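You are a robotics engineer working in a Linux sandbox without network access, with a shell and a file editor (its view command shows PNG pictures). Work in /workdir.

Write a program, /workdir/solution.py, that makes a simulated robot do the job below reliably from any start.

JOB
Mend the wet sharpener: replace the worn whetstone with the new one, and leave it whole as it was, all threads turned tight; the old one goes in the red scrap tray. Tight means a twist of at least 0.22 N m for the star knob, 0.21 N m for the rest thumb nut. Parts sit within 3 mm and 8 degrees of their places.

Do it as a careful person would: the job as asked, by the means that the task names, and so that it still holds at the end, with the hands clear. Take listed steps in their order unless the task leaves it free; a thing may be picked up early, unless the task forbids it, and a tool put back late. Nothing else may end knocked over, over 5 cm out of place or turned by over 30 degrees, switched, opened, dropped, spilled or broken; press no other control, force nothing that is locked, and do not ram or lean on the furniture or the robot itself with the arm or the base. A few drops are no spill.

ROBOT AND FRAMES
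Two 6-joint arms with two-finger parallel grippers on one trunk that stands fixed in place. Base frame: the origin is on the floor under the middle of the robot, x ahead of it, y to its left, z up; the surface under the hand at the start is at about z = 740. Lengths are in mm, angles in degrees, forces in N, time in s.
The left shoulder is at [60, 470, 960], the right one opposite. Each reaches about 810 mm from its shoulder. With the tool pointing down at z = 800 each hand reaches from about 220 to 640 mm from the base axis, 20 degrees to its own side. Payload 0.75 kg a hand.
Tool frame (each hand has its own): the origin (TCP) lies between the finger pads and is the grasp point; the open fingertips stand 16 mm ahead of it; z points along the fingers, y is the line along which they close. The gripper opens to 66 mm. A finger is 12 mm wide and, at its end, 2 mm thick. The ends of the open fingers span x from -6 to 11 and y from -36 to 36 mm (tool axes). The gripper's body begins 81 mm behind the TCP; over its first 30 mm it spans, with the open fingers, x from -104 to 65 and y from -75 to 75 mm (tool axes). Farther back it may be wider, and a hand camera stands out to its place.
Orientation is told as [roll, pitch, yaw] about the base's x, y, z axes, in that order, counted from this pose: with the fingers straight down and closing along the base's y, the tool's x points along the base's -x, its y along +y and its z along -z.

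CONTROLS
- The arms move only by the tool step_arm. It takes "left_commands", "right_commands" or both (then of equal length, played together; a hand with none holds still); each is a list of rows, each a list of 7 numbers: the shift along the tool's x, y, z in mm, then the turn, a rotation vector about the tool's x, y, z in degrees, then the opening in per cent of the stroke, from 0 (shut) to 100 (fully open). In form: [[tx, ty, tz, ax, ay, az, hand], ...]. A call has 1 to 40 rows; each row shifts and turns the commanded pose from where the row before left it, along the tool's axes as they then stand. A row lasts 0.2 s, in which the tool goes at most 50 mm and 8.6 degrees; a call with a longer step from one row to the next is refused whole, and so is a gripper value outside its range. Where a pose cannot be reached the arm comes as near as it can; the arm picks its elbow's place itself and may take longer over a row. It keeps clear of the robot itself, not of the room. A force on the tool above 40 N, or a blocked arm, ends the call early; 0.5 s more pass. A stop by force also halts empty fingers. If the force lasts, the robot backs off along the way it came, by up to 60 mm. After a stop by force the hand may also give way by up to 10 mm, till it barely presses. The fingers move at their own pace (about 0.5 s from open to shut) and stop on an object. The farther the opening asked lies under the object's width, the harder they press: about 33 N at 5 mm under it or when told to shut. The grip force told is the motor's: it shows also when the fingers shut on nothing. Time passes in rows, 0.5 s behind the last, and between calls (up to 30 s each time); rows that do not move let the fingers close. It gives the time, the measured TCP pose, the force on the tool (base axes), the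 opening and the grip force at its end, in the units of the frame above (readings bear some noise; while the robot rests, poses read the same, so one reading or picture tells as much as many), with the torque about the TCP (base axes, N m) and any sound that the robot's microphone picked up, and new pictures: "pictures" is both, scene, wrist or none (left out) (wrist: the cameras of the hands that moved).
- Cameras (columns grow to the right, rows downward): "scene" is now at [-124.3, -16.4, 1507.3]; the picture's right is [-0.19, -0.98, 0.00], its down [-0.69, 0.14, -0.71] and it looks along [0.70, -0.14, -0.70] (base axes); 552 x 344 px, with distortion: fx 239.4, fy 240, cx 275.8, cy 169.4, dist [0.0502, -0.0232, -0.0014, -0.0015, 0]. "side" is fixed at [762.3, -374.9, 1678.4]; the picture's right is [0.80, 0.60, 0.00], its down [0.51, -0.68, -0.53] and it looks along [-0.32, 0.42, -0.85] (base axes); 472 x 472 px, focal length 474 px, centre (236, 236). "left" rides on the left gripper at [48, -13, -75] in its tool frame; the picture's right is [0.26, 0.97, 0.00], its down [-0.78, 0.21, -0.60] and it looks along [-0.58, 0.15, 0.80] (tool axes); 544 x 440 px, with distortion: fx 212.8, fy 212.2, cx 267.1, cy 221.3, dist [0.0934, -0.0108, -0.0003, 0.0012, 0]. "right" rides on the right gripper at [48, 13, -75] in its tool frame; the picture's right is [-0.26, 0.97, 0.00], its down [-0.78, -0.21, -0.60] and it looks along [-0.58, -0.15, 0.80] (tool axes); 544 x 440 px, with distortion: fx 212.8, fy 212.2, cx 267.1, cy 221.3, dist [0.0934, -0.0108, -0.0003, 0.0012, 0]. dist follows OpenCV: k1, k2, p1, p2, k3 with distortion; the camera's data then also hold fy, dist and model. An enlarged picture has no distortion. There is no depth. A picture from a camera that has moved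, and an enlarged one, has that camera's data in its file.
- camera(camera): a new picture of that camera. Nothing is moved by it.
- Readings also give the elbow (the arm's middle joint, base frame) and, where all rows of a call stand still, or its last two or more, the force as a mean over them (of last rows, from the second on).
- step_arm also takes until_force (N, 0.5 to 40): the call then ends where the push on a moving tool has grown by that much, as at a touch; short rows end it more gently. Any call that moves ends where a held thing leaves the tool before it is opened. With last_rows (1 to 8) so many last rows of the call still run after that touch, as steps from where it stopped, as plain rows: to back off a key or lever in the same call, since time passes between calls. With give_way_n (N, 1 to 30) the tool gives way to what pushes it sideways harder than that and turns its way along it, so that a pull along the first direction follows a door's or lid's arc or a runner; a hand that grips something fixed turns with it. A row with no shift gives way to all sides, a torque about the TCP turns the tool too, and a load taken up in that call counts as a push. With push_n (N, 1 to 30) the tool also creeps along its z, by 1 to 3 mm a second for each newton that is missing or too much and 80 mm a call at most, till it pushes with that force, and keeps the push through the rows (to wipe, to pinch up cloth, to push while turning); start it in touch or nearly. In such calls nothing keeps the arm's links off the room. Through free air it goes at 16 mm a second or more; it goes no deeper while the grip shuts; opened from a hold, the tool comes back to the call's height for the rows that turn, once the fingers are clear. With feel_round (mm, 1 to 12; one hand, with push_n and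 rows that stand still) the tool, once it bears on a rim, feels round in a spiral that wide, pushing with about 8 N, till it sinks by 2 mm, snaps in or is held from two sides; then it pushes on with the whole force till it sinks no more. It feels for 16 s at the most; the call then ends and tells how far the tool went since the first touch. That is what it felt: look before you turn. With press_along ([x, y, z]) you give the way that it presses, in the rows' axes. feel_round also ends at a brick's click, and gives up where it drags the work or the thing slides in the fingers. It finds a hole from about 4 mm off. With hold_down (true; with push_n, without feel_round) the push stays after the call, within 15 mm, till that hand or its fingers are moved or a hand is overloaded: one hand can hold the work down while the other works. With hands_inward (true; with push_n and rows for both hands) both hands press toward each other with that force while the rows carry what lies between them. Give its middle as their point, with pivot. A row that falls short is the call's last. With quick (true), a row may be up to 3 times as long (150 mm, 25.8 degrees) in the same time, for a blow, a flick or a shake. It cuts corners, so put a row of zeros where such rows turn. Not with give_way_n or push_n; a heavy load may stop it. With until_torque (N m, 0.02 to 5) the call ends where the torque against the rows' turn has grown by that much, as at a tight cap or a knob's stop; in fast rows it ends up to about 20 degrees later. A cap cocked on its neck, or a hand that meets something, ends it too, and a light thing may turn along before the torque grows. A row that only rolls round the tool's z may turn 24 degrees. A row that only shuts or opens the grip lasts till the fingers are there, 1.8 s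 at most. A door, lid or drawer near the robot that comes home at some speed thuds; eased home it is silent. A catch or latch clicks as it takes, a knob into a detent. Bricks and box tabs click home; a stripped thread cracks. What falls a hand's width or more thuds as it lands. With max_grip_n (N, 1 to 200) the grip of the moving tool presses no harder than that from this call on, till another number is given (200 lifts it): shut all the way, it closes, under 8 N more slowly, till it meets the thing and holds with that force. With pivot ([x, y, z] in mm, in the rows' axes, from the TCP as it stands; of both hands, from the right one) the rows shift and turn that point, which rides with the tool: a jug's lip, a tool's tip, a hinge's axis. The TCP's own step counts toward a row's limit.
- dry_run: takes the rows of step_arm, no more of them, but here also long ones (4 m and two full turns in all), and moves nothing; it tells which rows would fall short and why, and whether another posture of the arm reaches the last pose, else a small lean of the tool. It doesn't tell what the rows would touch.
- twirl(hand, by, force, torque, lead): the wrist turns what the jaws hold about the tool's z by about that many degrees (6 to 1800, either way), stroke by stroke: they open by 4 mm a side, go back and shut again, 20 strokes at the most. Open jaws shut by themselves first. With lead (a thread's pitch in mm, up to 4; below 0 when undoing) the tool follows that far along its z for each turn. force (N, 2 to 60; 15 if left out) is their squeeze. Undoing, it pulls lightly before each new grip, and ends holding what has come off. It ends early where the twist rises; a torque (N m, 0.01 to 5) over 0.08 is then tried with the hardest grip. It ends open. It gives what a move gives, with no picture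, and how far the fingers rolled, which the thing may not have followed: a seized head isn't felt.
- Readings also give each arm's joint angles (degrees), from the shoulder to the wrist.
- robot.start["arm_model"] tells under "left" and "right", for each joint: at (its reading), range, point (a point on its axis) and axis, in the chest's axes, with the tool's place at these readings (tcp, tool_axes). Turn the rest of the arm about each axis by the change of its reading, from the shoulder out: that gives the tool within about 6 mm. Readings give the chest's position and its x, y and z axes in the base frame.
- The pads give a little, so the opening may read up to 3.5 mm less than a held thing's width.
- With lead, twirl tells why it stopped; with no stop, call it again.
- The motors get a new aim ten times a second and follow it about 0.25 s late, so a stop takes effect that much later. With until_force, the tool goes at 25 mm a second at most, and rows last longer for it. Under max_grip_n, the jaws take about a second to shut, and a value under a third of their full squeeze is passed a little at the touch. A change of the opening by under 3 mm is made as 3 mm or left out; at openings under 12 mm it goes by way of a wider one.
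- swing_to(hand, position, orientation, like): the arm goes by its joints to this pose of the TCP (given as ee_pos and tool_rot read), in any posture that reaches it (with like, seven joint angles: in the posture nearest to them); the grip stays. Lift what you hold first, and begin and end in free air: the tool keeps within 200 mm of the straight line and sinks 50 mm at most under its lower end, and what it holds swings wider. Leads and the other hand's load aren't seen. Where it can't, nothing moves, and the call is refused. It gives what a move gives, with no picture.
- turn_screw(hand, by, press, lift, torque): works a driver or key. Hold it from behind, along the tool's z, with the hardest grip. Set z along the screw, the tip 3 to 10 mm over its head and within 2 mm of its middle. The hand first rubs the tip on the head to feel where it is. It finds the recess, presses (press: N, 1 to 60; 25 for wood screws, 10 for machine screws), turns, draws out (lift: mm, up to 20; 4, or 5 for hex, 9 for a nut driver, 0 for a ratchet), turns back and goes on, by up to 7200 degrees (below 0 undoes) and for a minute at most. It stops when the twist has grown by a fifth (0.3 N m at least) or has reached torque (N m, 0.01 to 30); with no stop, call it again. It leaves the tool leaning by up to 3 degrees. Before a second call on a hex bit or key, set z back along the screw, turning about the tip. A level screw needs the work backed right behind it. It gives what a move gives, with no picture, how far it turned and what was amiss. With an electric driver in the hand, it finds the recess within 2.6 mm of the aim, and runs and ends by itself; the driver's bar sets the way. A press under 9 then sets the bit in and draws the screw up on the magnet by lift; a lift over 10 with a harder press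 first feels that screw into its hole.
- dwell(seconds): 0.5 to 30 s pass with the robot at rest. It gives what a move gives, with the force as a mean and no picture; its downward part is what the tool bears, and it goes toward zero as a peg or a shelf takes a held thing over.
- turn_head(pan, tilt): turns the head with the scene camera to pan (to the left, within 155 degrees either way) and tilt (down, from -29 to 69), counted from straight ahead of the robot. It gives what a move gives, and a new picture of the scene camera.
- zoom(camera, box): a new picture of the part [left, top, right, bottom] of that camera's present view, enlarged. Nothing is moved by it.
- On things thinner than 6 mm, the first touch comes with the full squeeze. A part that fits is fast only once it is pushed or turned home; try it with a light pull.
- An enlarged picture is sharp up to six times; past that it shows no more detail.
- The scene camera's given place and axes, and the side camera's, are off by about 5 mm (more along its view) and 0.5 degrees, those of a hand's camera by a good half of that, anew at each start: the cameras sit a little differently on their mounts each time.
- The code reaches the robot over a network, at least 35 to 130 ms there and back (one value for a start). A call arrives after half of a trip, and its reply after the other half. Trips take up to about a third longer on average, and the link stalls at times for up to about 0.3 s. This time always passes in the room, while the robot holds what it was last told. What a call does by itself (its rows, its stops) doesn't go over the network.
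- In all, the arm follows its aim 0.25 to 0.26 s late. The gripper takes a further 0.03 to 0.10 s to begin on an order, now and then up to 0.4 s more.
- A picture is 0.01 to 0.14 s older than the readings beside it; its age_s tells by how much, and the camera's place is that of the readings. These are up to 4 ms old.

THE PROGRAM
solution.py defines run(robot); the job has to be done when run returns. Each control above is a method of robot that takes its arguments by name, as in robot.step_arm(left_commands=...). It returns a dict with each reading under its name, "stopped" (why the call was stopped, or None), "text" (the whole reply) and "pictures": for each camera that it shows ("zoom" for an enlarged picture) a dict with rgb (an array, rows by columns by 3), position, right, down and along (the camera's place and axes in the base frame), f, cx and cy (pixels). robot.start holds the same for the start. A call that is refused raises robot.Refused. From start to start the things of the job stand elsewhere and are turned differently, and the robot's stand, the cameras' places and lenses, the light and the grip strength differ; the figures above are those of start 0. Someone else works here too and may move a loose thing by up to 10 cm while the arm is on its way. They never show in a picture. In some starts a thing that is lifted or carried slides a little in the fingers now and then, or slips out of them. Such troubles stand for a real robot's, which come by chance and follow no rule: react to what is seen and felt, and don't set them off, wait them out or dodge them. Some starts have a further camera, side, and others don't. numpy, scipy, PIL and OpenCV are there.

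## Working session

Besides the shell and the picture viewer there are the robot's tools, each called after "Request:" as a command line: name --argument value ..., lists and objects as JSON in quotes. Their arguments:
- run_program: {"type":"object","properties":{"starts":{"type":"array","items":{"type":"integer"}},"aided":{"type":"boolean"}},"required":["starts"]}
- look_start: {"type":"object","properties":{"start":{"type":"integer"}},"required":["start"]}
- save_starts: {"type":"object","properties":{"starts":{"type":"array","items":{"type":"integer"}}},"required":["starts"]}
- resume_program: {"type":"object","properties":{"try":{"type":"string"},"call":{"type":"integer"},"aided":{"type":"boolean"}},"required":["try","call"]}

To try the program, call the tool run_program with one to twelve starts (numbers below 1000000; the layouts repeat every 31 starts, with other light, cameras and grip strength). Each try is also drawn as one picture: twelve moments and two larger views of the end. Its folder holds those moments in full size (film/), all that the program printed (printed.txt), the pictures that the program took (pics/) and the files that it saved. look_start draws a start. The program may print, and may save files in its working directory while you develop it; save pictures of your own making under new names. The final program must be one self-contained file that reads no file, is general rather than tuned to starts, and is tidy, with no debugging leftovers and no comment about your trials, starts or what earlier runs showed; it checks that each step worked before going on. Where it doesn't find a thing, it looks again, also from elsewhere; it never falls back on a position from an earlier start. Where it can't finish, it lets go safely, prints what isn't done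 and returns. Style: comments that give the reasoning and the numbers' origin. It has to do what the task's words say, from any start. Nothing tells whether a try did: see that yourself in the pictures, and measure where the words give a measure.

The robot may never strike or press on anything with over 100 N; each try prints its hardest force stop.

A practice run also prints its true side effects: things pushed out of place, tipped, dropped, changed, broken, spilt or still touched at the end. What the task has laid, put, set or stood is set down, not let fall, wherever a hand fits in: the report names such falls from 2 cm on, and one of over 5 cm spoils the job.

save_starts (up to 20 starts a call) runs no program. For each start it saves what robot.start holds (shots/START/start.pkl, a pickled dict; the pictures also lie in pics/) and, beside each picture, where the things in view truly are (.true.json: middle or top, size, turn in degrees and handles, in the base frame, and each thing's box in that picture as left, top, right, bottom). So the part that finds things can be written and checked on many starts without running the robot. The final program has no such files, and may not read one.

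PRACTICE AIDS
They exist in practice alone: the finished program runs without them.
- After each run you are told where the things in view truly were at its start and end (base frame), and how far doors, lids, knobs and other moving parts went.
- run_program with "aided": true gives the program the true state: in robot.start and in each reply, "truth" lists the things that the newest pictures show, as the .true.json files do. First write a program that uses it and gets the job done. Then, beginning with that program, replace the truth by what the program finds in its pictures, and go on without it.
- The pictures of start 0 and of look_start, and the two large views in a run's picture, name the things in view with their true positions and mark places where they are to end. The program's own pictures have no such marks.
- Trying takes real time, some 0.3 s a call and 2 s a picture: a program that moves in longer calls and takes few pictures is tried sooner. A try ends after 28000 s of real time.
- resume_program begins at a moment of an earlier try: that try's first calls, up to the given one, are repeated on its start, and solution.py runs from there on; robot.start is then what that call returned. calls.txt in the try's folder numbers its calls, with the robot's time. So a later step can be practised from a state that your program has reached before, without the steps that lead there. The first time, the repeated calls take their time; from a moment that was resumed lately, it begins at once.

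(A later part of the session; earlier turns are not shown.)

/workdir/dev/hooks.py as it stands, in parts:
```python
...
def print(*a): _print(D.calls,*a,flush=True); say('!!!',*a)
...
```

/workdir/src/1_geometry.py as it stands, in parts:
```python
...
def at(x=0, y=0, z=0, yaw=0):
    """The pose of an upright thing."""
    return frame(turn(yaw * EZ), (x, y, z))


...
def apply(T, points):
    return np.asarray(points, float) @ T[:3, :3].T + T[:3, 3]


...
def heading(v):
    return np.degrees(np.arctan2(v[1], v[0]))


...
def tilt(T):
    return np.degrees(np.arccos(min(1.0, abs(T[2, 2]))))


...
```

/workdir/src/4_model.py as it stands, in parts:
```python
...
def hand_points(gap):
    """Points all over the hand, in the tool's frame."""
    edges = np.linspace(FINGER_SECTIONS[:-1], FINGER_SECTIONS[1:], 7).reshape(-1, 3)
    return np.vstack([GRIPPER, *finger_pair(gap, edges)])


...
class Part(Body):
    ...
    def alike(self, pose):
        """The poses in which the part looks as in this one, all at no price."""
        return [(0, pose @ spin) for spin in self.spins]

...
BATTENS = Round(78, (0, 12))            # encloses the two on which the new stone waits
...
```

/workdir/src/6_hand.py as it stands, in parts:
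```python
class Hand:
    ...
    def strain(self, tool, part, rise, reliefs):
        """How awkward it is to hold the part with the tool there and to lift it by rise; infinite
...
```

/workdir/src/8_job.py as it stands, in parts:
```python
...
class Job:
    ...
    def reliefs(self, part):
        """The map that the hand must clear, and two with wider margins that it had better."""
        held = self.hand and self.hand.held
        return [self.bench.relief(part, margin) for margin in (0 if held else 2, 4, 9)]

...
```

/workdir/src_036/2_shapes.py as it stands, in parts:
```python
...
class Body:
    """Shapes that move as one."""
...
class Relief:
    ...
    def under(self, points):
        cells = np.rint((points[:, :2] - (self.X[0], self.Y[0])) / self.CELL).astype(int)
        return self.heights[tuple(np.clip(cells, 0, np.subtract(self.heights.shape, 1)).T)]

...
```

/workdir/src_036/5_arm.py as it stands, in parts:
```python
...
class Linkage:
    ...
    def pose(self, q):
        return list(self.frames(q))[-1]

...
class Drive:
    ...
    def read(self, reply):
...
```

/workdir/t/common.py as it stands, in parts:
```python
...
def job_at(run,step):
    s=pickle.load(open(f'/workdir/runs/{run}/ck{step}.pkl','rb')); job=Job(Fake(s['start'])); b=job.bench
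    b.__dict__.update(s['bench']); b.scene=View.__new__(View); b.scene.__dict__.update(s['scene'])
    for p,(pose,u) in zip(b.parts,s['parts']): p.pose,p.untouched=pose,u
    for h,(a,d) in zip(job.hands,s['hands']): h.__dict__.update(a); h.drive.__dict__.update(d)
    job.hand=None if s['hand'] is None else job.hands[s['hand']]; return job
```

```bash
cd /workdir; for r in 142 150 151; do echo == $r; awk '/===== 11/,/===== 12/' runs/037_start$r/dbg.txt | grep -v "look\|settle" | cut -c1-210; done
```

```text
== 142
 507 ===== 11 put the worn stone in the scrap tray t 890.7 wall 1477 cpu 100
 508   travel [-157.  440.  288.] tilt 3 yaw -1 miss [-2.14  2.49 -0.44  0.61  0.5   0.25] bias [-0.11 -0.18  0.16 -0.07  0.06 -0.08] play [-0.02  0.02  0.04 -0.09 -0.1   0.1 ]
 510   travel [ 20. -40. 143.] tilt 24 yaw 30 miss [ 1.69  3.09  3.41  0.83 -0.38 -0.04] bias [ 0.02 -0.75  1.1   0.05 -0.63 -0.08] play [-0.01 -0.02 -0.04 -0.1  -0.11 -0.02]
 511   seen worn stone 0.96 585 [-0.03 -0.11 85.04] err [-0.  -0.1  0. ] yaw 30.0/0.0 tilt 0.1/0
 514   slide True 15:(-1.7,-1.0,3.2) 4:(-0.9,-0.8,4.5) rot [ 0.14 -0.12  0.01] F [4.5, 7.1, -0.2]
 515   seen worn stone 0.97 613 [ 0.04 -0.01 84.94] err [ 0.1  0.  -0.1] yaw 30.0/0.0 tilt 0.1/0
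 521   took worn stone 39.8 33.5 [ 7.48 45.   23.38]
 524   slide True 4:(-1.2,-2.2,-5.5) 9:(-0.9,-1.6,-1.0) 13:(-0.4,-0.1,3.0) rot [ 0.12 -0.03  0.  ] F [1.7, 3.5, -6.0]
 526 DROPPED worn stone [ 109.98 -243.18  195.34] 20 25
 528 !!! Trying to put the worn stone in the scrap tray: forced drop.
 533   travel [  22. -308.  161.] tilt 30 yaw 60 miss [ 0.22 -0.62  0.99 -0.04 -0.31 -0.23] bias [-0.07 -0.18  0.19  0.08  0.17 -0.16] play [ 0.   -0.01 -0.02 -0.12 -0.02 -0.04]
 534   cands worn stone cpu 6 [(405, 1.0, [66.0, -240.0, 16.0], 9), (106, 0.5, [54.0, -244.0, 24.0], 15), (85, 0.44, [64.0, -251.0, 25.0], 14)] TRUE [([67.0, -241.0, 24.0], 9)]
 535   travel [  66. -242.  173.] tilt 0 yaw 90 miss [ 0.45  0.49  1.89  0.16 -0.25  0.37] bias [-0.08 -0.12  0.22  0.06  0.2  -0.04] play [ 0.   -0.03 -0.02 -0.11 -0.03  0.01]
 536   cands worn stone cpu 12 [(425, 1.0, [67.0, -239.0, 15.0], 10), (73, 0.4, [70.0, -239.0, 35.0], 25), (39, 0.29, [56.0, -229.0, 48.0], 45)] TRUE [([67.0, -241.0, 24.0], 9)]
 536   seen worn stone 1.0 425.0 [  66.55 -239.23   14.76] err [-0.6 -0.   0.6] yaw -157.4/53.0 tilt 10.2/9
 538   travel [  22. -237.   73.] tilt 36 yaw 66 miss [-0.2   0.38 -1.53  0.32 -0.04 -0.09] bias [-0.1  -0.23  0.21 -0.97  0.22  0.82] play [-0.02 -0.02 -0.01 -0.11 -0.01  0.01]
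 539   seen worn stone 0.94 655 [  65.97 -239.77   14.67] err [-1.1 -0.3  0.6] yaw 67.7/53.0 tilt 8.9/9
 539   seen scrap tray 0.97 66 [  70.31 -274.04    0.2 ] err [0.3 1.  0.2] yaw 89.8/0.0 tilt 0.1/0
 542   slide True 15:(-0.8,0.7,1.0) 4:(-2.2,-0.3,-1.4) rot [-0.11  0.45  0.18] F [-1.2, -1.1, 1.5]
 543   seen worn stone 0.94 657 [  66.62 -239.63   13.82] err [-0.4 -0.1 -0.3] yaw 67.7/53.0 tilt 8.7/9
 546   took worn stone 40.6 32.8 [  8.13 -45.    25.08]
 548   slide True 4:(-1.1,0.6,-0.3) 7:(-1.4,0.3,-0.5) rot [0.   0.25 0.3 ] F [2.9, 1.6, -7.4]
 550 DROPPED worn stone [  31.46 -261.77   71.44] 9 5
 552 !!! Trying to put the worn stone in the scrap tray: forced drop.
 556   travel [  78. -271.  184.] tilt 0 yaw 30 miss [ 0.61 -1.93  2.74 -0.24 -0.63 -0.45] bias [-0.09 -0.01  0.25  0.15  0.17  0.1 ] play [-0.01 -0.02  0.   -0.09 -0.    0.05]
 557   cands worn stone cpu 1 [(440, 1.0, [72.0, -273.0, 4.0], 0), (13, 0.18, [139.0, -325.0, 23.0], 7), (12, 0.16, [110.0, -326.0, 22.0], 5)] TRUE [([72.0, -273.0, 14.0], 0)]
 558   travel [  72. -273.  173.] tilt 0 yaw 150 miss [-0.36 -0.82  0.9   0.16  0.19 -0.34] bias [-0.06  0.02  0.24  0.03  0.12  0.  ] play [-0.02 -0.01  0.01 -0.09 -0.01  0.03]
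 559   cands worn stone cpu 13 [(481, 1.0, [72.0, -273.0, 5.0], 1), (106, 0.5, [69.0, -277.0, 20.0], 15), (88, 0.51, [74.0, -269.0, 19.0], 16)] TRUE [([72.0, -273.0, 14.0], 0)]
 559   seen worn stone 1.0 481.14 [  71.62 -272.92    4.61] err [-0.3  0.1  0.6] yaw 56.6/58.0 tilt 0.5/0
 560   travel [  33. -295.   62.] tilt 24 yaw 117 miss [-0.59  0.3   0.08  0.06 -0.01  0.1 ] bias [-0.07  0.01  0.21  0.    0.13  0.06] play [-0.03 -0.01  0.01 -0.08 -0.01  0.02]
 561   seen worn stone 0.93 641 [  71.64 -272.92    3.82] err [-0.3  0.1 -0.2] yaw 116.6/58.0 tilt 0.1/0
 561   seen scrap tray 0.96 98 [  69.91 -275.56    0.41] err [-0.1 -0.5  0.4] yaw 89.9/0.0 tilt 0.2/0
 564   slide True 15:(-0.2,-0.2,0.6) 4:(0.5,-0.3,0.4) rot [-0.16 -0.14  0.19] F [-0.6, 0.2, 1.6]
 565   seen worn stone 0.94 633 [  71.75 -272.94    3.83] err [-0.2  0.1 -0.2] yaw 116.6/58.0 tilt 0.1/0
 569   took worn stone 40.0 32.7 [  7.13 -45.    23.69]
 571   slide True 4:(-0.7,0.1,0.7) 7:(-1.0,-0.4,0.6) rot [-0.08  0.15  0.17] F [4.3, 1.2, -7.5]
 573   travel [  45. -238.   61.] tilt 24 yaw 30 miss [-0.4  -1.06 -4.4  -0.38  0.37 -0.03] bias [-0.1  -0.28  0.18  0.15  0.13 -0.35] play [-0.02  0.03  0.02 -0.05 -0.05  0.06]
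 574   held worn stone 0.92 612 [ 0.29  0.68  0.05 -0.22  0.18  0.2 ]  err [-0.1 -0.6 -0.3] yaw 29.5/-29.0 tilt 0.3/0
 578   slide True 20:(-0.8,-0.1,-0.7) 13:(-0.8,-0.6,-1.5) 6:(-0.1,0.4,-1.1) rot [-0.19  0.29  0.39] F [1.1, 1.0, -2.9]
 580   slide True 1:(-0.8,-1.2,-0.7) -2:(-0.6,-0.8,-1.2) rot [-0.09  0.19  0.  ] F [-1.4, 0.0, -0.5]
 585   slide True 11:(-0.2,0.7,2.0) 21:(1.0,1.0,3.3) 32:(-0.0,0.9,2.5) rot [ 0.19 -0.27  0.63] F [0.2, -0.1, -1.5]
 586   seen worn stone 0.93 660 [  69.5  -274.78    4.24] err [-0.5 -0.8  0.2] yaw 29.9/-29.0 tilt 0.2/0
 586   seen scrap tray 0.95 96 [  68.67 -275.6     0.47] err [-1.3 -0.6  0.5] yaw 89.8/0.0 tilt 0.2/0
 586 ===== 12 fit the new stone t 1047.8 wall 1721 cpu 137
== 150
 435 ===== 11 put the worn stone in the scrap tray t 694.9 wall 1155 cpu 39
 437   travel [ 30. -34. 143.] tilt 24 yaw 45 miss [0.38 0.99 0.47 0.07 0.01 0.08] bias [-0.05 -0.76  0.6   0.25  0.34 -0.5 ] play [0.   0.08 0.12 0.01 0.15 0.15]
 438   seen worn stone 0.98 568 [-0.02 -0.06 85.06] err [-0.  -0.   0.1] yaw 45.0/0.0 tilt 0.2/0
 441   slide True 15:(0.4,0.6,2.0) 4:(-1.2,-0.9,0.9) rot [-0.25  0.26 -0.02] F [-2.1, -1.9, 0.6]
 442   seen worn stone 0.96 551 [-0.07 -0.07 85.07] err [-0.1 -0.1  0.1] yaw 45.0/0.0 tilt 0.1/0
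 445   took worn stone 40.4 31.9 [ 8.5  45.   23.82]
 448   slide True 4:(0.4,-0.2,-1.1) 9:(-1.2,-0.3,-1.4) 13:(-0.9,-0.3,0.0) rot [0.06 0.1  0.09] F [5.0, 4.2, -5.9]
 450 TEXT heard: thud
 450 DROPPED worn stone [ 115.15 -253.44  183.16] 20 23
 452 !!! Trying to put the worn stone in the scrap tray: forced drop.
 457   travel [  70. -344.  161.] tilt 30 yaw 90 miss [-2.11  0.99  0.29  0.2  -0.19  0.09] bias [-0.02 -0.27  0.32  0.29  0.33 -0.22] play [-0.01  0.07  0.1  -0.    0.11  0.13]
 458   cands worn stone cpu 1 [(468, 0.99, [70.0, -263.0, 5.0], 0), (23, 0.26, [14.0, -211.0, 21.0], 7), (21, 0.24, [120.0, -196.0, 5.0], 6)] TRUE [([69.0, -261.0, 14.0], 0)]
 459   travel [  70. -263.  173.] tilt 0 yaw 90 miss [ 0.19  1.03  0.1   0.17 -0.03  0.06] bias [-0.05 -0.29  0.35  0.19  0.34 -0.19] play [-0.01  0.07  0.11 -0.01  0.11  0.13]
 460   cands worn stone cpu 20 [(492, 1.0, [69.0, -262.0, 5.0], 0), (111, 0.5, [64.0, -261.0, 21.0], 15), (82, 0.48, [73.0, -261.0, 20.0], 16)] TRUE [([69.0, -261.0, 14.0], 0)]
 460   seen worn stone 1.0 492.0 [  69.14 -261.6     5.14] err [ 0.1 -0.6  1.1] yaw 124.1/56.0 tilt 0.2/0
 461   travel [  24. -256.   63.] tilt 24 yaw 79 miss [-0.01  0.51 -0.81  0.08  0.33  0.07] bias [-0.04 -0.36  0.51  0.2   0.13 -0.22] play [-0.01  0.05  0.1  -0.01  0.09  0.13]
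 462   seen worn stone 0.96 661 [  69.38 -261.95    4.22] err [ 0.4 -0.9  0.2] yaw 79.1/56.0 tilt 0.1/0
 462   seen scrap tray 1.0 86 [  70.11 -274.46    0.43] err [0.1 0.6 0.4] yaw -0.1/0.0 tilt 0.3/0
 465   slide True 15:(0.4,-0.1,0.1) 4:(-1.2,-0.8,-1.1) rot [-0.28  0.22  0.08] F [-2.6, -0.6, 1.3]
 466   seen worn stone 0.94 640 [  69.   -262.18    4.27] err [-0.  -1.2  0.3] yaw 79.1/56.0 tilt 0.1/0
 469   took worn stone 40.4 32.7 [  8.47 -45.    24.68]
 471   slide True 4:(0.0,-0.4,0.1) 7:(1.0,0.4,0.7) rot [ 0.14 -0.38  0.22] F [3.4, 1.2, -7.0]
 473 TEXT heard: thud
 473 DROPPED worn stone [  36.02 -298.57  138.35] 10 9
 475 !!! Trying to put the worn stone in the scrap tray: forced drop.
 479   travel [  75. -274.  184.] tilt 0 yaw 30 miss [-1.7   0.59  0.81  0.3   0.3  -0.17] bias [-0.01 -0.36  0.48 -0.05  0.06 -0.24] play [-0.01  0.05  0.08 -0.04  0.09  0.13]
 480   cands worn stone cpu 1 [(459, 1.0, [71.0, -276.0, 4.0], 0), (11, 0.16, [130.0, -336.0, 22.0], 2), (10, 0.17, [107.0, -200.0, 22.0], 2)] TRUE [([72.0, -275.0, 14.0], 0)]
 481   travel [  71. -276.  174.] tilt 0 yaw 150 miss [-0.24  1.44  0.52 -0.19  0.06  0.4 ] bias [-0.08 -0.39  0.52  0.03  0.02 -0.16] play [-0.03  0.04  0.07 -0.06  0.08  0.14]
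 482   cands worn stone cpu 19 [(493, 1.0, [72.0, -276.0, 4.0], 0), (82, 0.47, [74.0, -272.0, 20.0], 16), (69, 0.46, [68.0, -275.0, 21.0], 17)] TRUE [([72.0, -275.0, 14.0], 0)]
 482   seen worn stone 1.0 492.9 [  72.17 -275.52    4.33] err [ 0.2 -0.5  0.3] yaw 168.0/96.0 tilt 0.1/0
 483   travel [ 111. -298.   62.] tilt 24 yaw 63 miss [ 1.01 -0.33  0.59 -0.22 -0.29 -0.21] bias [-0.11 -0.37  0.5   0.17  0.21 -0.32] play [-0.03  0.04  0.07 -0.07  0.08  0.16]
 484   seen worn stone 0.97 578 [  71.83 -275.75    3.68] err [-0.2 -0.7 -0.3] yaw 63.0/96.0 tilt 0.1/0
 484   seen scrap tray 0.94 96 [  69.75 -275.77    0.18] err [-0.2 -0.8  0.2] yaw 0.2/0.0 tilt 0.4/0
 487   slide True 15:(0.5,-0.5,0.7) 4:(-1.3,-0.4,-1.2) rot [-0.04  0.3   0.18] F [-3.4, -0.4, 0.9]
 488   seen worn stone 0.95 551 [  71.68 -276.03    3.66] err [-0.3 -1.  -0.3] yaw 63.0/96.0 tilt 0.1/0
 491   took worn stone 39.2 33.4 [ 7.05 45.   22.76]
 493   slide True 4:(1.3,-1.2,-0.1) 7:(-0.7,0.0,1.0) rot [ 0.02 -0.03  0.39] F [3.4, 1.0, -7.2]
 494   travel [  56. -319.  134.] tilt 24 yaw -15 miss [-2.13 -0.26 -4.4  -0.3   0.61 -0.19] bias [-0.15 -0.52  0.5   0.38 -0.06 -0.55] play [-0.02  0.01  0.07 -0.06  0.08  0.16]
 495   held worn stone 0.93 536 [ 1.56 -0.86 -0.66 -0.06  0.11  0.05]  err [-0.5 -0.2 -0.5] yaw -14.6/19.0 tilt 0.6/1
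 499   slide True 20:(-0.7,-1.5,-1.5) 13:(-1.3,-1.3,-1.0) 6:(-0.6,-2.0,-0.7) rot [-0.46  0.17 -0.03] F [-1.2, -0.8, -3.6]
 502   slide True 1:(-1.0,-0.2,-0.3) -2:(-1.2,-1.2,-1.7) rot [-0.27  0.28  0.11] F [-0.2, -0.5, -0.9]
 507   slide True 11:(0.7,0.5,1.5) 21:(0.2,-1.3,2.8) 32:(-1.2,-1.4,0.1) rot [-0.14  0.25 -0.55] F [2.5, 1.7, -1.4]
 508   seen worn stone 0.97 584 [  70.85 -274.25    3.8 ] err [-0.1 -0.3 -0.2] yaw -14.9/19.0 tilt 0.3/0
 508   seen scrap tray 0.98 86 [  69.79 -275.7    -0.  ] err [-0.2 -0.8 -0. ] yaw -0.0/0.0 tilt 0.4/0
 508 ===== 12 fit the new stone t 852.1 wall 1384 cpu 86
== 151
 548 ===== 11 put the worn stone in the scrap tray t 1028.0 wall 1799 cpu 189
 550   travel [ 30. -34. 143.] tilt 24 yaw 45 miss [-0.65 -0.79 -1.52 -0.14 -0.12  0.3 ] bias [-0.07 -0.34  0.23  0.26  0.16 -0.54] play [ 0.08  0.05  0.14 -0.04  0.01 -0.03]
 551   seen worn stone 0.98 556 [-0.06 -0.1  85.06] err [-0.  -0.1  0.1] yaw 45.0/0.0 tilt 0.2/0
 554   slide True 15:(0.7,0.2,0.3) 4:(0.4,0.2,0.3) rot [ 0.01 -0.07  0.04] F [0.6, -0.1, 1.7]
 555   seen worn stone 0.96 569 [-0.05 -0.09 85.05] err [-0.1 -0.1  0.1] yaw 45.0/0.0 tilt 0.0/0
 559   took worn stone 40.3 32.7 [ 7.94 45.   25.16]
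 562   slide True 4:(-1.0,-1.6,-2.5) 9:(-0.3,-1.2,-2.3) 13:(-0.6,-1.3,-2.8) rot [-0.32  0.12 -0.09] F [0.1, 0.4, -6.1]
 564 TEXT heard: thud
 564 DROPPED worn stone [ 106.04 -201.54  191.52] 19 27
 566 !!! Trying to put the worn stone in the scrap tray: forced drop.
 571   travel [  61. -112.  161.] tilt 30 yaw 90 miss [-1.3   0.43  1.1   0.28  0.24  0.03] bias [-0.04 -0.23  0.3  -0.18 -0.04 -0.39] play [ 0.07  0.02  0.18  0.01  0.04 -0.08]
 572   cands worn stone cpu 8 [(401, 1.0, [60.0, -205.0, 18.0], 12), (63, 0.39, [58.0, -194.0, 28.0], 23), (43, 0.32, [65.0, -192.0, 22.0], 19)] TRUE [([60.0, -207.0, 28.0], 12)]
 573   travel [  60. -207.  173.] tilt 0 yaw 90 miss [ 0.19 -1.4  -1.27  0.18 -0.53  0.18] bias [ 0.04 -0.07 -0.21 -0.14  0.81 -0.22] play [ 0.08  0.04  0.2   0.01  0.04 -0.05]
 574   cands worn stone cpu 13 [(428, 1.0, [60.0, -205.0, 19.0], 14), (65, 0.37, [57.0, -205.0, 40.0], 34), (55, 0.34, [57.0, -214.0, 38.0], 37)] TRUE [([60.0, -207.0, 28.0], 12)]
 574   seen worn stone 1.0 427.5 [  60.   -205.13   18.79] err [ 0.1 -0.5  0.5] yaw -69.1/42.0 tilt 13.8/12
 576   travel [ 106. -210.   76.] tilt 12 yaw -85 miss [ 1.9   1.21  1.67  0.09 -0.18 -0.  ] bias [ 0.02 -0.09  0.03 -0.03 -0.11 -0.47] play [ 0.09  0.04  0.19  0.03  0.04 -0.03]
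 577   seen worn stone 0.95 669 [  60.19 -205.21   18.13] err [ 0.2 -0.3 -0.1] yaw -84.4/42.0 tilt 12.3/12
 577   seen scrap tray 0.97 68 [  70.06 -275.79    0.54] err [ 0.1 -0.8  0.5] yaw -0.0/0.0 tilt 0.3/0
 580   slide True 15:(1.3,1.0,-0.0) 4:(3.1,0.6,1.4) rot [ 0.33 -0.3   0.04] F [-0.5, -0.4, 0.9]
 581   seen worn stone 0.93 672 [  60.   -205.5    18.02] err [ 0.  -0.6 -0.2] yaw -84.4/42.0 tilt 12.2/12
 584   took worn stone 39.4 32.8 [  6.78 -45.    23.85]
 586   slide True 4:(-0.5,-1.6,-0.3) 7:(-1.0,-1.6,1.4) rot [-0.17 -0.08  0.05] F [4.1, 2.4, -6.1]
 588 DROPPED worn stone [ 101.48 -207.15   77.28] 9 44
 590 !!! Trying to put the worn stone in the scrap tray: forced drop.
 594   travel [  57. -219.  185.] tilt 0 yaw 30 miss [ 2.38  0.92  1.73  0.14 -0.69  0.34] bias [-0.    0.04 -0.08  0.02  0.33 -0.31] play [ 0.1   0.04  0.13  0.01 -0.   -0.02]
 595   cands worn stone cpu 7 [(408, 1.0, [55.0, -214.0, 17.0], 12), (60, 0.37, [52.0, -221.0, 33.0], 24), (42, 0.29, [46.0, -208.0, 21.0], 6)] TRUE [([55.0, -215.0, 26.0], 11)]
 596   travel [  55. -216.  174.] tilt 0 yaw 150 miss [ 1.27  1.14  2.31  0.29 -0.11  0.16] bias [ 0.    0.05  0.02 -0.05  0.27 -0.14] play [ 0.1   0.04  0.11 -0.01 -0.02 -0.01]
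 597   cands worn stone cpu 13 [(431, 1.0, [55.0, -214.0, 17.0], 12), (107, 0.48, [53.0, -214.0, 34.0], 27), (66, 0.37, [56.0, -212.0, 40.0], 38)] TRUE [([55.0, -215.0, 26.0], 11)]
 597   seen worn stone 1.0 430.83 [  55.21 -213.65   17.06] err [ 0.4 -0.8  0.8] yaw -56.9/50.0 tilt 12.3/11
 600   travel [  16. -247.   69.] tilt 15 yaw -59 miss [-0.95 -0.52 -1.52 -0.28  0.27  0.34] bias [-0.07 -0.08  0.03  0.2   0.18 -0.99] play [ 0.12  0.02  0.11  0.   -0.02 -0.  ]
 601   seen worn stone 0.98 552 [  55.8  -213.52   16.89] err [ 0.8 -0.5  0.7] yaw -56.8/50.0 tilt 11.2/11
 601   seen scrap tray 0.98 86 [  70.92 -275.52    0.37] err [ 0.9 -0.6  0.4] yaw 0.1/0.0 tilt 0.3/0
 604   slide True 15:(1.4,0.8,1.9) 4:(0.2,0.6,-0.4) rot [-0.09  0.13  0.37] F [-1.9, -2.1, 1.8]
 605   seen worn stone 0.97 567 [  55.51 -213.82   16.73] err [ 0.5 -0.7  0.5] yaw -56.8/50.0 tilt 11.1/11
 609   took worn stone 40.1 32.8 [ 8.08 45.   23.85]
 611   slide True 4:(0.8,0.4,-0.4) 7:(0.0,-0.6,-0.5) rot [ 0.04 -0.19 -0.16] F [0.4, -0.7, -7.9]
 612   travel [ 109. -300.  135.] tilt 24 yaw 60 miss [ 1.2  -0.5  -1.48  0.04 -0.58  0.25] bias [-0.06 -0.1  -0.07  0.03  0.31 -0.14] play [ 0.14  0.01  0.09 -0.01 -0.05  0.01]
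 613   held worn stone 0.96 539 [ 0.52 -0.33  0.2   0.02 -0.89 -0.02]  err [-0.2 -1.   0. ] yaw 59.7/167.0 tilt 0.7/1
 613   seen scrap tray 0.92 22 [  71.02 -275.22    0.  ] err [ 1.  -0.2  0. ] yaw -0.1/0.0 tilt 0.1/0
 617   slide True 20:(-1.6,0.8,-1.5) 13:(-0.7,-0.6,-1.4) 6:(-2.4,0.4,-1.6) rot [ 0.11  0.51 -0.09] F [-1.8, 0.3, -3.6]
 623   slide True 1:(-1.7,-0.1,-2.2) -2:(-2.4,-1.1,-1.8) rot [-0.34  0.6   0.57] F [0.6, 0.0, -0.3]
 628   slide True 11:(-1.3,-0.0,-0.1) 21:(-0.4,-0.1,0.5) 32:(-2.0,-0.1,-1.1) rot [-0.21  0.18  0.85] F [0.4, 0.2, -2.2]
 629   seen worn stone 0.98 513 [  73.81 -273.88    4.13] err [-0.2 -0.8  0.1] yaw 59.5/166.0 tilt 0.2/0
 629   seen scrap tray 0.94 96 [  70.54 -275.71    0.46] err [ 0.6 -0.7  0.5] yaw 0.3/0.0 tilt 0.4/0
 629 ===== 12 fit the new stone t 1206.9 wall 2037 cpu 235
```

```bash
cd /workdir; for r in 143 145 147; do echo == $r; tail -32 runs/037_start$r/dbg.txt | grep -v " look \|settle" | cut -c1-260; done
```

```text
== 143
 711   travel [ 148. -142.  169.] tilt 20 yaw 60 miss [-0.05  0.5   2.28  0.   -0.29 -0.07] bias [-0.29 -0.45  0.63  0.04 -0.16 -0.08] play [-0.06  0.12  0.01 -0.09 -0.07  0.05]
 712   cands tool rest cpu 2 [(21, 0.33, [199.0, -103.0, 69.0], 11), (14, 0.28, [203.0, -108.0, 55.0], 49), (12, 0.34, [193.0, -87.0, -4.0], 42)] TRUE [([-27.0, -26.0, 116.0], 117)]
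 712   UNSEEN tool rest 0.33 64.17 [ 198.59 -103.29   69.1 ] err [225.8 -75.4 -37.3] yaw -7.8/12.0 tilt 11.0/117 BAD
 712   UNSEEN tool rest 0.5 80.0 [-15.8  386.62   5.46] err [  11.1  419.2 -103.4] yaw 89.5/12.0 tilt 42.8/117 BAD
 712 !!! Trying to fit the tool rest: the tool rest is not to be seen.
 715   travel [-38. -22. 285.] tilt 0 yaw 90 miss [-0.13 -0.35 -0.11 -0.12  0.09  0.11] bias [-0.28 -0.47  0.63  0.06 -0.22 -0.03] play [-0.06  0.12  0.   -0.09 -0.07  0.05]
 716   cands tool rest cpu 66 [(18, 0.3, [26.0, 7.0, 136.0], 6), (18, 0.3, [25.0, -22.0, 131.0], 3), (14, 0.35, [-17.0, 39.0, 127.0], 32)] TRUE [([-27.0, -26.0, 116.0], 117)]
 717   travel [-207. -389.  289.] tilt 1 yaw -2 miss [ 0.71  0.54 -1.32 -0.02  0.08 -0.13] bias [-0.37 -0.5   0.53  0.07 -0.14 -0.18] play [-0.07  0.11  0.   -0.09 -0.05  0.08]
 718   cands tool rest cpu 217 [(86, 0.75, [-47.0, 0.0, 126.0], 2), (55, 0.58, [-53.0, 375.0, 19.0], 20), (54, 0.58, [-31.0, 382.0, -0.0], 18)] TRUE [([-27.0, -26.0, 116.0], 117)]
 719   cands tool rest cpu 101 [(30, 0.43, [-47.0, 0.0, 124.0], 1), (26, 0.46, [123.0, -53.0, 106.0], 22), (23, 0.45, [102.0, -6.0, 126.0], 24)] TRUE [([-27.0, -26.0, 116.0], 117)]
 720   travel [-97. -29. 274.] tilt 20 yaw 30 miss [-0.17  0.27  1.78  0.1  -0.12  0.26] bias [-0.39 -0.39  0.57  0.07 -0.17 -0.05] play [-0.07  0.1   0.02 -0.1  -0.06  0.07]
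 721   cands tool rest cpu 3 [(16, 0.31, [-65.0, 1.0, 133.0], 14), (12, 0.25, [-47.0, 0.0, 124.0], 1), (12, 0.28, [-30.0, -18.0, 131.0], 20)] TRUE [([-27.0, -26.0, 116.0], 117)]
 721   UNSEEN tool rest 0.31 50.83 [-65.26   0.97 133.11] err [-37.8  24.6  26.6] yaw -1.3/12.0 tilt 14.1/117 BAD
 722   travel [118. -92. 169.] tilt 20 yaw 180 miss [-1.23 -0.49 -0.46 -0.3  -0.06 -0.04] bias [-0.47 -0.32  0.44  0.22 -0.14 -0.21] play [-0.08  0.09  0.01 -0.09 -0.05  0.05]
 723   cands tool rest cpu 2 [(6, 0.15, [174.0, -82.0, 115.0], 8), (5, 0.15, [172.0, -71.0, 90.0], 21), (5, 0.16, [185.0, -67.0, 122.0], 43)] TRUE [([-27.0, -26.0, 116.0], 117)]
 723   UNSEEN tool rest 0.15 37.0 [174.47 -82.34 114.71] err [202.2 -57.5   8.4] yaw 23.3/12.0 tilt 8.1/117 BAD
 724   travel [ 149. -193.  169.] tilt 20 yaw 60 miss [ 0.17 -3.28  0.47 -0.15  0.01 -0.18] bias [-0.31 -0.29  0.43  0.3  -0.17 -0.17] play [-0.07  0.09  0.   -0.1  -0.04  0.04]
 725   cands tool rest cpu 1 [(47, 0.56, [199.0, -144.0, -1.0], 39), (30, 0.4, [198.0, -132.0, 70.0], 10), (13, 0.27, [202.0, -133.0, 54.0], 41)] TRUE [([-27.0, -26.0, 116.0], 117)]
 725   UNSEEN tool rest 0.56 83.57 [ 198.74 -144.47   -1.12] err [ 219.6 -118.8 -109.5] yaw -1.5/12.0 tilt 38.7/117 BAD
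 725   seen tool rest 0.56 83.57 [ 198.74 -144.47   -1.12] err [ 219.6 -118.8 -109.5] yaw -1.5/12.0 tilt 38.7/117 BAD
 725   plan tool rest cpu 0  lie [0.64 0.   0.77] None
 725   plan tool rest cpu 0  lie [0.64 0.   0.77] None
 725   plan tool rest cpu 0 CRAMPED lie [0.64 0.   0.77] None
 725   plan tool rest cpu 0 CRAMPED lie [0.64 0.   0.77] None
 725 !!! Giving up: neither hand can bring the tool rest to its place. Not done: fit the tool rest; fit and tighten the right thumb nut; fit and tighten the left thumb nut; fit the drip feeder.
 726   travel [-207. -389.  289.] tilt 1 yaw -3 miss [ 1.66  1.09 -0.19 -0.1  -0.17  0.19] bias [-0.5  -0.3   0.44  0.3  -0.08 -0.27] play [-0.07  0.08 -0.01 -0.1  -0.06  0.05]
 726 !!! END t 1460.4 wall 3223 cpu 996
== 145
 667   travel [-111. -298.   71.] tilt 10 yaw 60 miss [ 0.55 -0.75 -0.42 -0.1  -0.11 -0.01] bias [-0.12 -0.43  0.53  0.15  0.08 -0.29] play [ 0.01  0.01  0.04 -0.09 -0.    0.02]
 668   cands star knob cpu 2 [(14, 0.48, [-105.0, -289.0, 35.0], 90), (11, 0.48, [-101.0, -309.0, 16.0], 94), (10, 0.43, [-116.0, -307.0, 4.0], 19)] TRUE [([212.0, -45.0, -2.0], 0)]
 668   UNSEEN star knob 0.48 30.0 [-105.39 -288.68   35.28] err [-307.5 -247.1   37.3] yaw 76.1/18.0 tilt 89.8/0 BAD
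 668   UNSEEN star knob 0.48 30.0 [-105.39 -288.68   35.28] err [-307.5 -247.1   37.3] yaw 76.1/18.0 tilt 89.8/0 BAD
 668 !!! Trying to fit and tighten the star knob: the star knob is not to be seen.
 671   travel [ 78. -71. 253.] tilt 10 yaw 180 miss [-0.35 -0.46  1.86  0.01  0.03  0.59] bias [-0.09 -0.34  0.54  0.12 -0.01  0.29] play [ 0.01  0.01  0.04 -0.08  0.01  0.03]
 672   cands star knob cpu 3 [(20, 0.69, [67.0, -61.0, 106.0], 83), (12, 0.51, [44.0, -60.0, 91.0], 1), (12, 0.73, [202.0, -51.0, 50.0], 1)] TRUE [([212.0, -45.0, -2.0], 0)]
 674   travel [171. -51. 114.] tilt 30 yaw 180 miss [-1.4  -0.86 -0.38  0.19  0.08 -0.08] bias [-0.08 -0.18  0.36 -0.13  0.07  0.24] play [ 0.01  0.01  0.06 -0.1   0.02  0.03]
 675   cands star knob cpu 2 [(16, 0.57, [210.0, -41.0, 53.0], 48), (15, 0.48, [206.0, -51.0, 48.0], 3), (14, 0.52, [208.0, -59.0, 52.0], 23)] TRUE [([212.0, -45.0, -2.0], 0)]
 675   UNSEEN star knob 0.57 28.33 [210.22 -41.04  53.06] err [-4.5 -3.3 62.1] yaw 69.7/18.0 tilt 47.8/0 BAD
 677   travel [ 60. -54. 163.] tilt 0 yaw 30 miss [ 0.95  1.59  1.41 -0.15  0.01  0.08] bias [-0.1  -0.36  0.95  0.16 -0.42  0.08] play [-0.   -0.    0.03 -0.1   0.01  0.04]
 678   cands star knob cpu 2 [(11, 0.48, [70.0, -39.0, 97.0], 24), (10, 0.41, [81.0, -34.0, 114.0], 136), (8, 0.42, [72.0, -34.0, 91.0], 1)] TRUE [([212.0, -45.0, -2.0], 0)]
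 678   UNSEEN star knob 0.48 23.33 [ 69.75 -39.49  96.88] err [-141.5    9.8  108.4] yaw -110.1/18.0 tilt 24.5/0 BAD
 679   travel [-155. -441.  290.] tilt 1 yaw 2 miss [ 0.02 -0.17 -1.66  0.18 -0.13 -0.23] bias [-0.01 -0.34  0.74  0.08 -0.27  0.08] play [ 0.   -0.    0.03 -0.12  0.02  0.04]
 680   cands star knob cpu 7 [(5, 0.38, [-117.0, 27.0, 0.0], 1)] TRUE [([212.0, -45.0, -2.0], 0)]
 681   cands star knob cpu 6 [(16, 0.62, [-117.0, -310.0, 0.0], 2), (12, 0.55, [-118.0, -291.0, 0.0], 1), (11, 0.62, [-107.0, -322.0, 15.0], 90)] TRUE [([212.0, -45.0, -2.0], 0)]
 683   travel [-118. -310.   72.] tilt 0 yaw 120 miss [-0.9  -0.53 -0.94  0.01 -0.15 -0.37] bias [ 0.   -0.21  0.38  0.11 -0.06  0.06] play [ 0.   -0.02  0.04 -0.12  0.02  0.04]
 684   cands star knob cpu 2 [(17, 0.57, [-96.0, -297.0, 17.0], 89)] TRUE [([212.0, -45.0, -2.0], 0)]
 684   UNSEEN star knob 0.57 30.0 [ -95.84 -296.69   17.33] err [-318.3 -251.8   19.4] yaw -12.8/18.0 tilt 89.5/0 BAD
 684   seen star knob 0.57 30.0 [ -95.84 -296.69   17.33] err [-318.3 -251.8   19.4] yaw -12.8/18.0 tilt 89.5/0 BAD
 684   plan star knob cpu 1  lie [1. 0. 0.] None
 684   plan star knob cpu 1  lie [1. 0. 0.] None
 684   plan star knob cpu 1 CRAMPED lie [1. 0. 0.] None
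 684   plan star knob cpu 1 CRAMPED lie [1. 0. 0.] None
 684 !!! Giving up: neither hand can bring the star knob to its place. Not done: fit and tighten the star knob; fit the tool rest; fit and tighten the right thumb nut; fit and tighten the left thumb nut; fit the drip feeder.
 685   travel [-155. -441.  290.] tilt 1 yaw 2 miss [ 0.73  0.42  0.68  0.02 -0.14 -0.1 ] bias [-0.05 -0.21  0.44  0.09 -0.07 -0.03] play [ 0.   -0.02  0.05 -0.12  0.02  0.05]
 685 !!! END t 1298.9 wall 2110 cpu 169
== 147
 562   slide True 30:(0.8,-0.0,-0.3) 26:(0.8,0.3,2.2) 23:(0.4,-0.2,0.7) 19:(0.0,0.2,0.5) 16:(0.5,0.2,0.4) 12:(-0.4,0.9,0.1) 9:(-0.5,-0.3,0.4) 5:(-0.6,-0.2,-0.4) 2:(-0.6,-0.1,0.4) -2:(-0.5,0.2,-0.7) rot [-0.01 -0.03 -0.04] F [-1.9, -1.9, 2.3]
 566   slide True 13:(-0.8,-0.8,-2.0) 26:(-0.2,-0.6,-2.5) rot [-0.09  0.   -0.06] F [-0.5, 0.2, -2.9]
 567   seen stone flange 0.92 97 [  0.36  -0.2  103.93] err [ 0.4 -0.2 -1.1] yaw 15.0/210.0 tilt 0.2/0
 567 ===== 14 fit and tighten the star knob t 931.7 wall 1510 cpu 67
 569   travel [ 79. -95. 130.] tilt 6 yaw 89 miss [-0.34 -0.49  0.47 -0.04 -0.2  -0.14] bias [-0.05  0.07  0.1  -0.14 -0.15 -0.24] play [ 0.07  0.09 -0.06 -0.06 -0.03  0.06]
 571   travel [  64. -121.  253.] tilt 10 yaw 60 miss [ 0.94  0.43 -0.78 -0.41  0.12  0.09] bias [-0.08 -0.12  0.2  -0.05 -0.28 -0.29] play [ 0.07  0.06 -0.07 -0.07  0.    0.06]
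 572   cands star knob cpu 3 [(16, 0.6, [69.0, -56.0, 106.0], 86), (14, 0.5, [30.0, -71.0, 111.0], 177), (10, 1.0, [35.0, -165.0, 0.0], 0)] TRUE [([36.0, -165.0, 10.0], 0)]
 573   travel [ 55. -60. 162.] tilt 10 yaw 60 miss [-0.24 -1.56  0.15 -0.01 -0.33  0.2 ] bias [-0.03  0.03  0.02 -0.01  0.01 -0.17] play [ 0.06  0.04 -0.06 -0.06  0.03  0.05]
 574   cands star knob cpu 1 [(10, 0.41, [39.0, -68.0, 93.0], 20), (8, 0.41, [45.0, -63.0, 94.0], 22), (6, 0.3, [45.0, -63.0, 111.0], 179)] TRUE [([36.0, -165.0, 10.0], 0)]
 574   UNSEEN star knob 0.41 24.17 [ 38.86 -67.55  92.79] err [ 6.4 96.7 92.6] yaw 163.4/-65.0 tilt 20.2/0 BAD
 576   travel [ 141. -157.   64.] tilt 30 yaw 60 miss [-1.22 -0.99 -2.19 -0.23  0.24  0.18] bias [-0.06  0.04 -0.11 -0.11  0.1   0.09] play [ 0.05  0.03 -0.05 -0.05  0.03  0.08]
 577   cands star knob cpu 1 [(11, 0.47, [160.0, -133.0, 23.0], 132), (10, 0.4, [147.0, -144.0, 5.0], 48), (9, 0.39, [158.0, -139.0, 26.0], 132)] TRUE [([36.0, -165.0, 10.0], 0)]
 577   UNSEEN star knob 0.47 23.41 [ 159.86 -132.97   23.25] err [116.1  32.    6.2] yaw -179.0/-65.0 tilt 48.0/0 BAD
 578   travel [-204. -437.  287.] tilt 2 yaw -2 miss [ 0.62 -1.83  3.53 -0.33 -0.02 -0.49] bias [-0.01 -0.02  0.5   0.08 -0.19 -0.07] play [ 0.05  0.03 -0.05 -0.03  0.05  0.09]
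 579   cands star knob cpu 9 [(11, 0.48, [-119.0, 43.0, 15.0], 90), (10, 0.49, [138.0, 386.0, 15.0], 90), (9, 0.49, [146.0, 385.0, 15.0], 89)] TRUE [([36.0, -165.0, 10.0], 0)]
 580   cands star knob cpu 2 [(36, 0.93, [34.0, -164.0, 1.0], 2), (21, 0.71, [-120.0, -248.0, -1.0], 2), (9, 0.47, [-118.0, -80.0, -0.0], 1)] TRUE [([36.0, -165.0, 10.0], 0)]
 581   travel [  34. -164.   72.] tilt 0 yaw 90 miss [-0.88 -1.26 -1.16  0.11  0.08 -0.21] bias [ 0.09  0.03  0.29  0.02 -0.   -0.07] play [ 0.04  0.02 -0.08 -0.04  0.06  0.09]
 582   cands star knob cpu 2 [(37, 0.88, [36.0, -166.0, -0.0], 1), (21, 0.77, [41.0, -156.0, 4.0], 45), (20, 0.68, [42.0, -166.0, 1.0], 20)] TRUE [([36.0, -165.0, 10.0], 0)]
 582   seen star knob 0.88 42.1 [  35.74 -165.6    -0.42] err [-0.2 -0.8  0.1] yaw 61.6/-65.0 tilt 1.1/0
 582   plan star knob cpu 0  lie [0. 0. 1.] None
 582   plan star knob cpu 0  lie [0. 0. 1.] None
 582   plan star knob cpu 1 CRAMPED lie [0. 0. 1.] None
 582   plan star knob cpu 1 CRAMPED lie [0. 0. 1.] None
 582 !!! Giving up: neither hand can bring the star knob to its place. Not done: fit and tighten the star knob; fit the tool rest; fit and tighten the right thumb nut; fit and tighten the left thumb nut; fit the drip feeder.
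 583   travel [-204. -437.  287.] tilt 2 yaw -2 miss [-0.8  -0.22  0.82 -0.04  0.31 -0.28] bias [ 0.08 -0.    0.41  0.07 -0.22 -0.2 ] play [ 0.04  0.02 -0.09 -0.06  0.08  0.11]
 583 !!! END t 986.1 wall 1601 cpu 90
```

```bash
cd /workdir; export OMP_NUM_THREADS=1; cat > t/d147.py <<'EOF'
exec(open('/workdir/t/common.py').read())
run='037_start147'; job=job_at(run,14); b=job.bench; b.fixtures.append(Body([BATTENS],at(85,275))); p=b.knob; p.untouched=p.threaded=False
p.pose=at(35.7,-165.6,-0.4,61.6); p.cramped=True; R=job.reliefs(p); h=job.hands[1]; res=[]
for g in p.spare:
    for _,s in p.alike(p.pose):
        T=s@g; pts=apply(T,hand_points(p.opening)); c=pts[:,2]-R[0].under(pts); k=c.argmin()
        if tilt(T)<45 and T[2,2]<0: res.append((c[k].round(1),round(tilt(T)),round(heading(-T[:,0])),pts[k].round().tolist(),hand_points(p.opening)[k].round().tolist(),h.strain(T,p,6,R)))
for r in sorted(res,reverse=True)[:12]: print(r)
print(b.tray.pose[:3,3],b.worn.pose[:3,3])
EOF
python3 t/d147.py; for r in 140 141 144 145 146 147; do grep -A8 "DROPPED worn" runs/037_start$r/dbg.txt | grep "cands" | head -1 | sed 's/.*TRUE//'; done; grep -h "left the tool\|slipped out" runs/0[23]*/printed.txt | cut -c1-70 | sed 's/^[0-9]* //' | sort | uniq -c
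```

```text
(np.float64(-0.6), 0, -82, [6.0, -179.0, 22.0], [-8.0, -31.0, 0.0], inf)
(np.float64(-0.6), 0, -100, [56.0, -179.0, 22.0], [-8.0, 23.0, 0.0], inf)
(np.float64(-1.0), 0, 80, [30.0, -57.0, 103.0], [-104.0, 25.0, -81.0], inf)
(np.float64(-2.4), 10, -82, [15.0, -180.0, 20.0], [-8.0, -23.0, 0.0], inf)
(np.float64(-2.4), 10, -100, [56.0, -181.0, 20.0], [-8.0, 23.0, 0.0], inf)
(np.float64(-4.6), 20, -82, [15.0, -181.0, 18.0], [-8.0, -23.0, 0.0], inf)
(np.float64(-4.6), 20, -100, [56.0, -182.0, 18.0], [-8.0, 23.0, 0.0], inf)
(np.float64(-4.9), 20, 98, [15.0, -182.0, 18.0], [13.0, 23.0, 0.0], inf)
(np.float64(-6.9), 30, -82, [15.0, -182.0, 16.0], [-8.0, -23.0, 0.0], inf)
(np.float64(-6.9), 30, -100, [55.0, -183.0, 16.0], [-8.0, 23.0, 0.0], inf)
(np.float64(-7.4), 30, 98, [15.0, -183.0, 15.0], [13.0, 23.0, 0.0], inf)
(np.float64(-8.0), 10, -100, [-6.0, -122.0, 67.0], [27.0, -49.0, -50.0], inf)
[  69.89 -274.12    0.75] [  70.8  -274.25    4.14]
 [([31.0, -74.0, 100.0], 14)]
 [([8.0, -10.0, 101.0], 0)]
 [([0.0, 0.0, 95.0], 0)]
 [([26.0, -64.0, 101.0], 0)]
 [([0.0, 0.0, 95.0], 0)]
 [([26.0, -67.0, 101.0], 0)]
      1  STOPPED 251 stopped in row 9 (right hand): the held thing left the t
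      1 Trying to fit and tighten the left thumb nut: stopped in row 10 (
      1 Trying to fit and tighten the left thumb nut: stopped in row 11 (l
      1 Trying to fit and tighten the left thumb nut: stopped in row 6 (ri
      1 Trying to fit and tighten the left thumb nut: stopped in row 9 (ri
      1 Trying to fit the new stone: stopped in row 6 (left hand): the hel
      1 Trying to fit the stone flange: stopped in row 9 (right hand): the
      1 Trying to put the worn stone in the scrap tray: stopped in row 2 (righ
      1 Trying to put the worn stone in the scrap tray: stopped in row 8 (
      1 Trying to take off the drip feeder: stopped in row 10 (right hand):
      1 Trying to take off the drip feeder: stopped in row 19 (left hand): the
      2 Trying to take off the drip feeder: stopped in row 5 (right hand): 
      2 Trying to take off the left thumb nut: it has slipped out of the f
      1 Trying to take off the right thumb nut: stopped in row 7 (right ha
      1 Trying to take off the tool rest: stopped in row 3 (right hand): t
      1 Trying to take off the tool rest: stopped in row 6 (left hand): th
```

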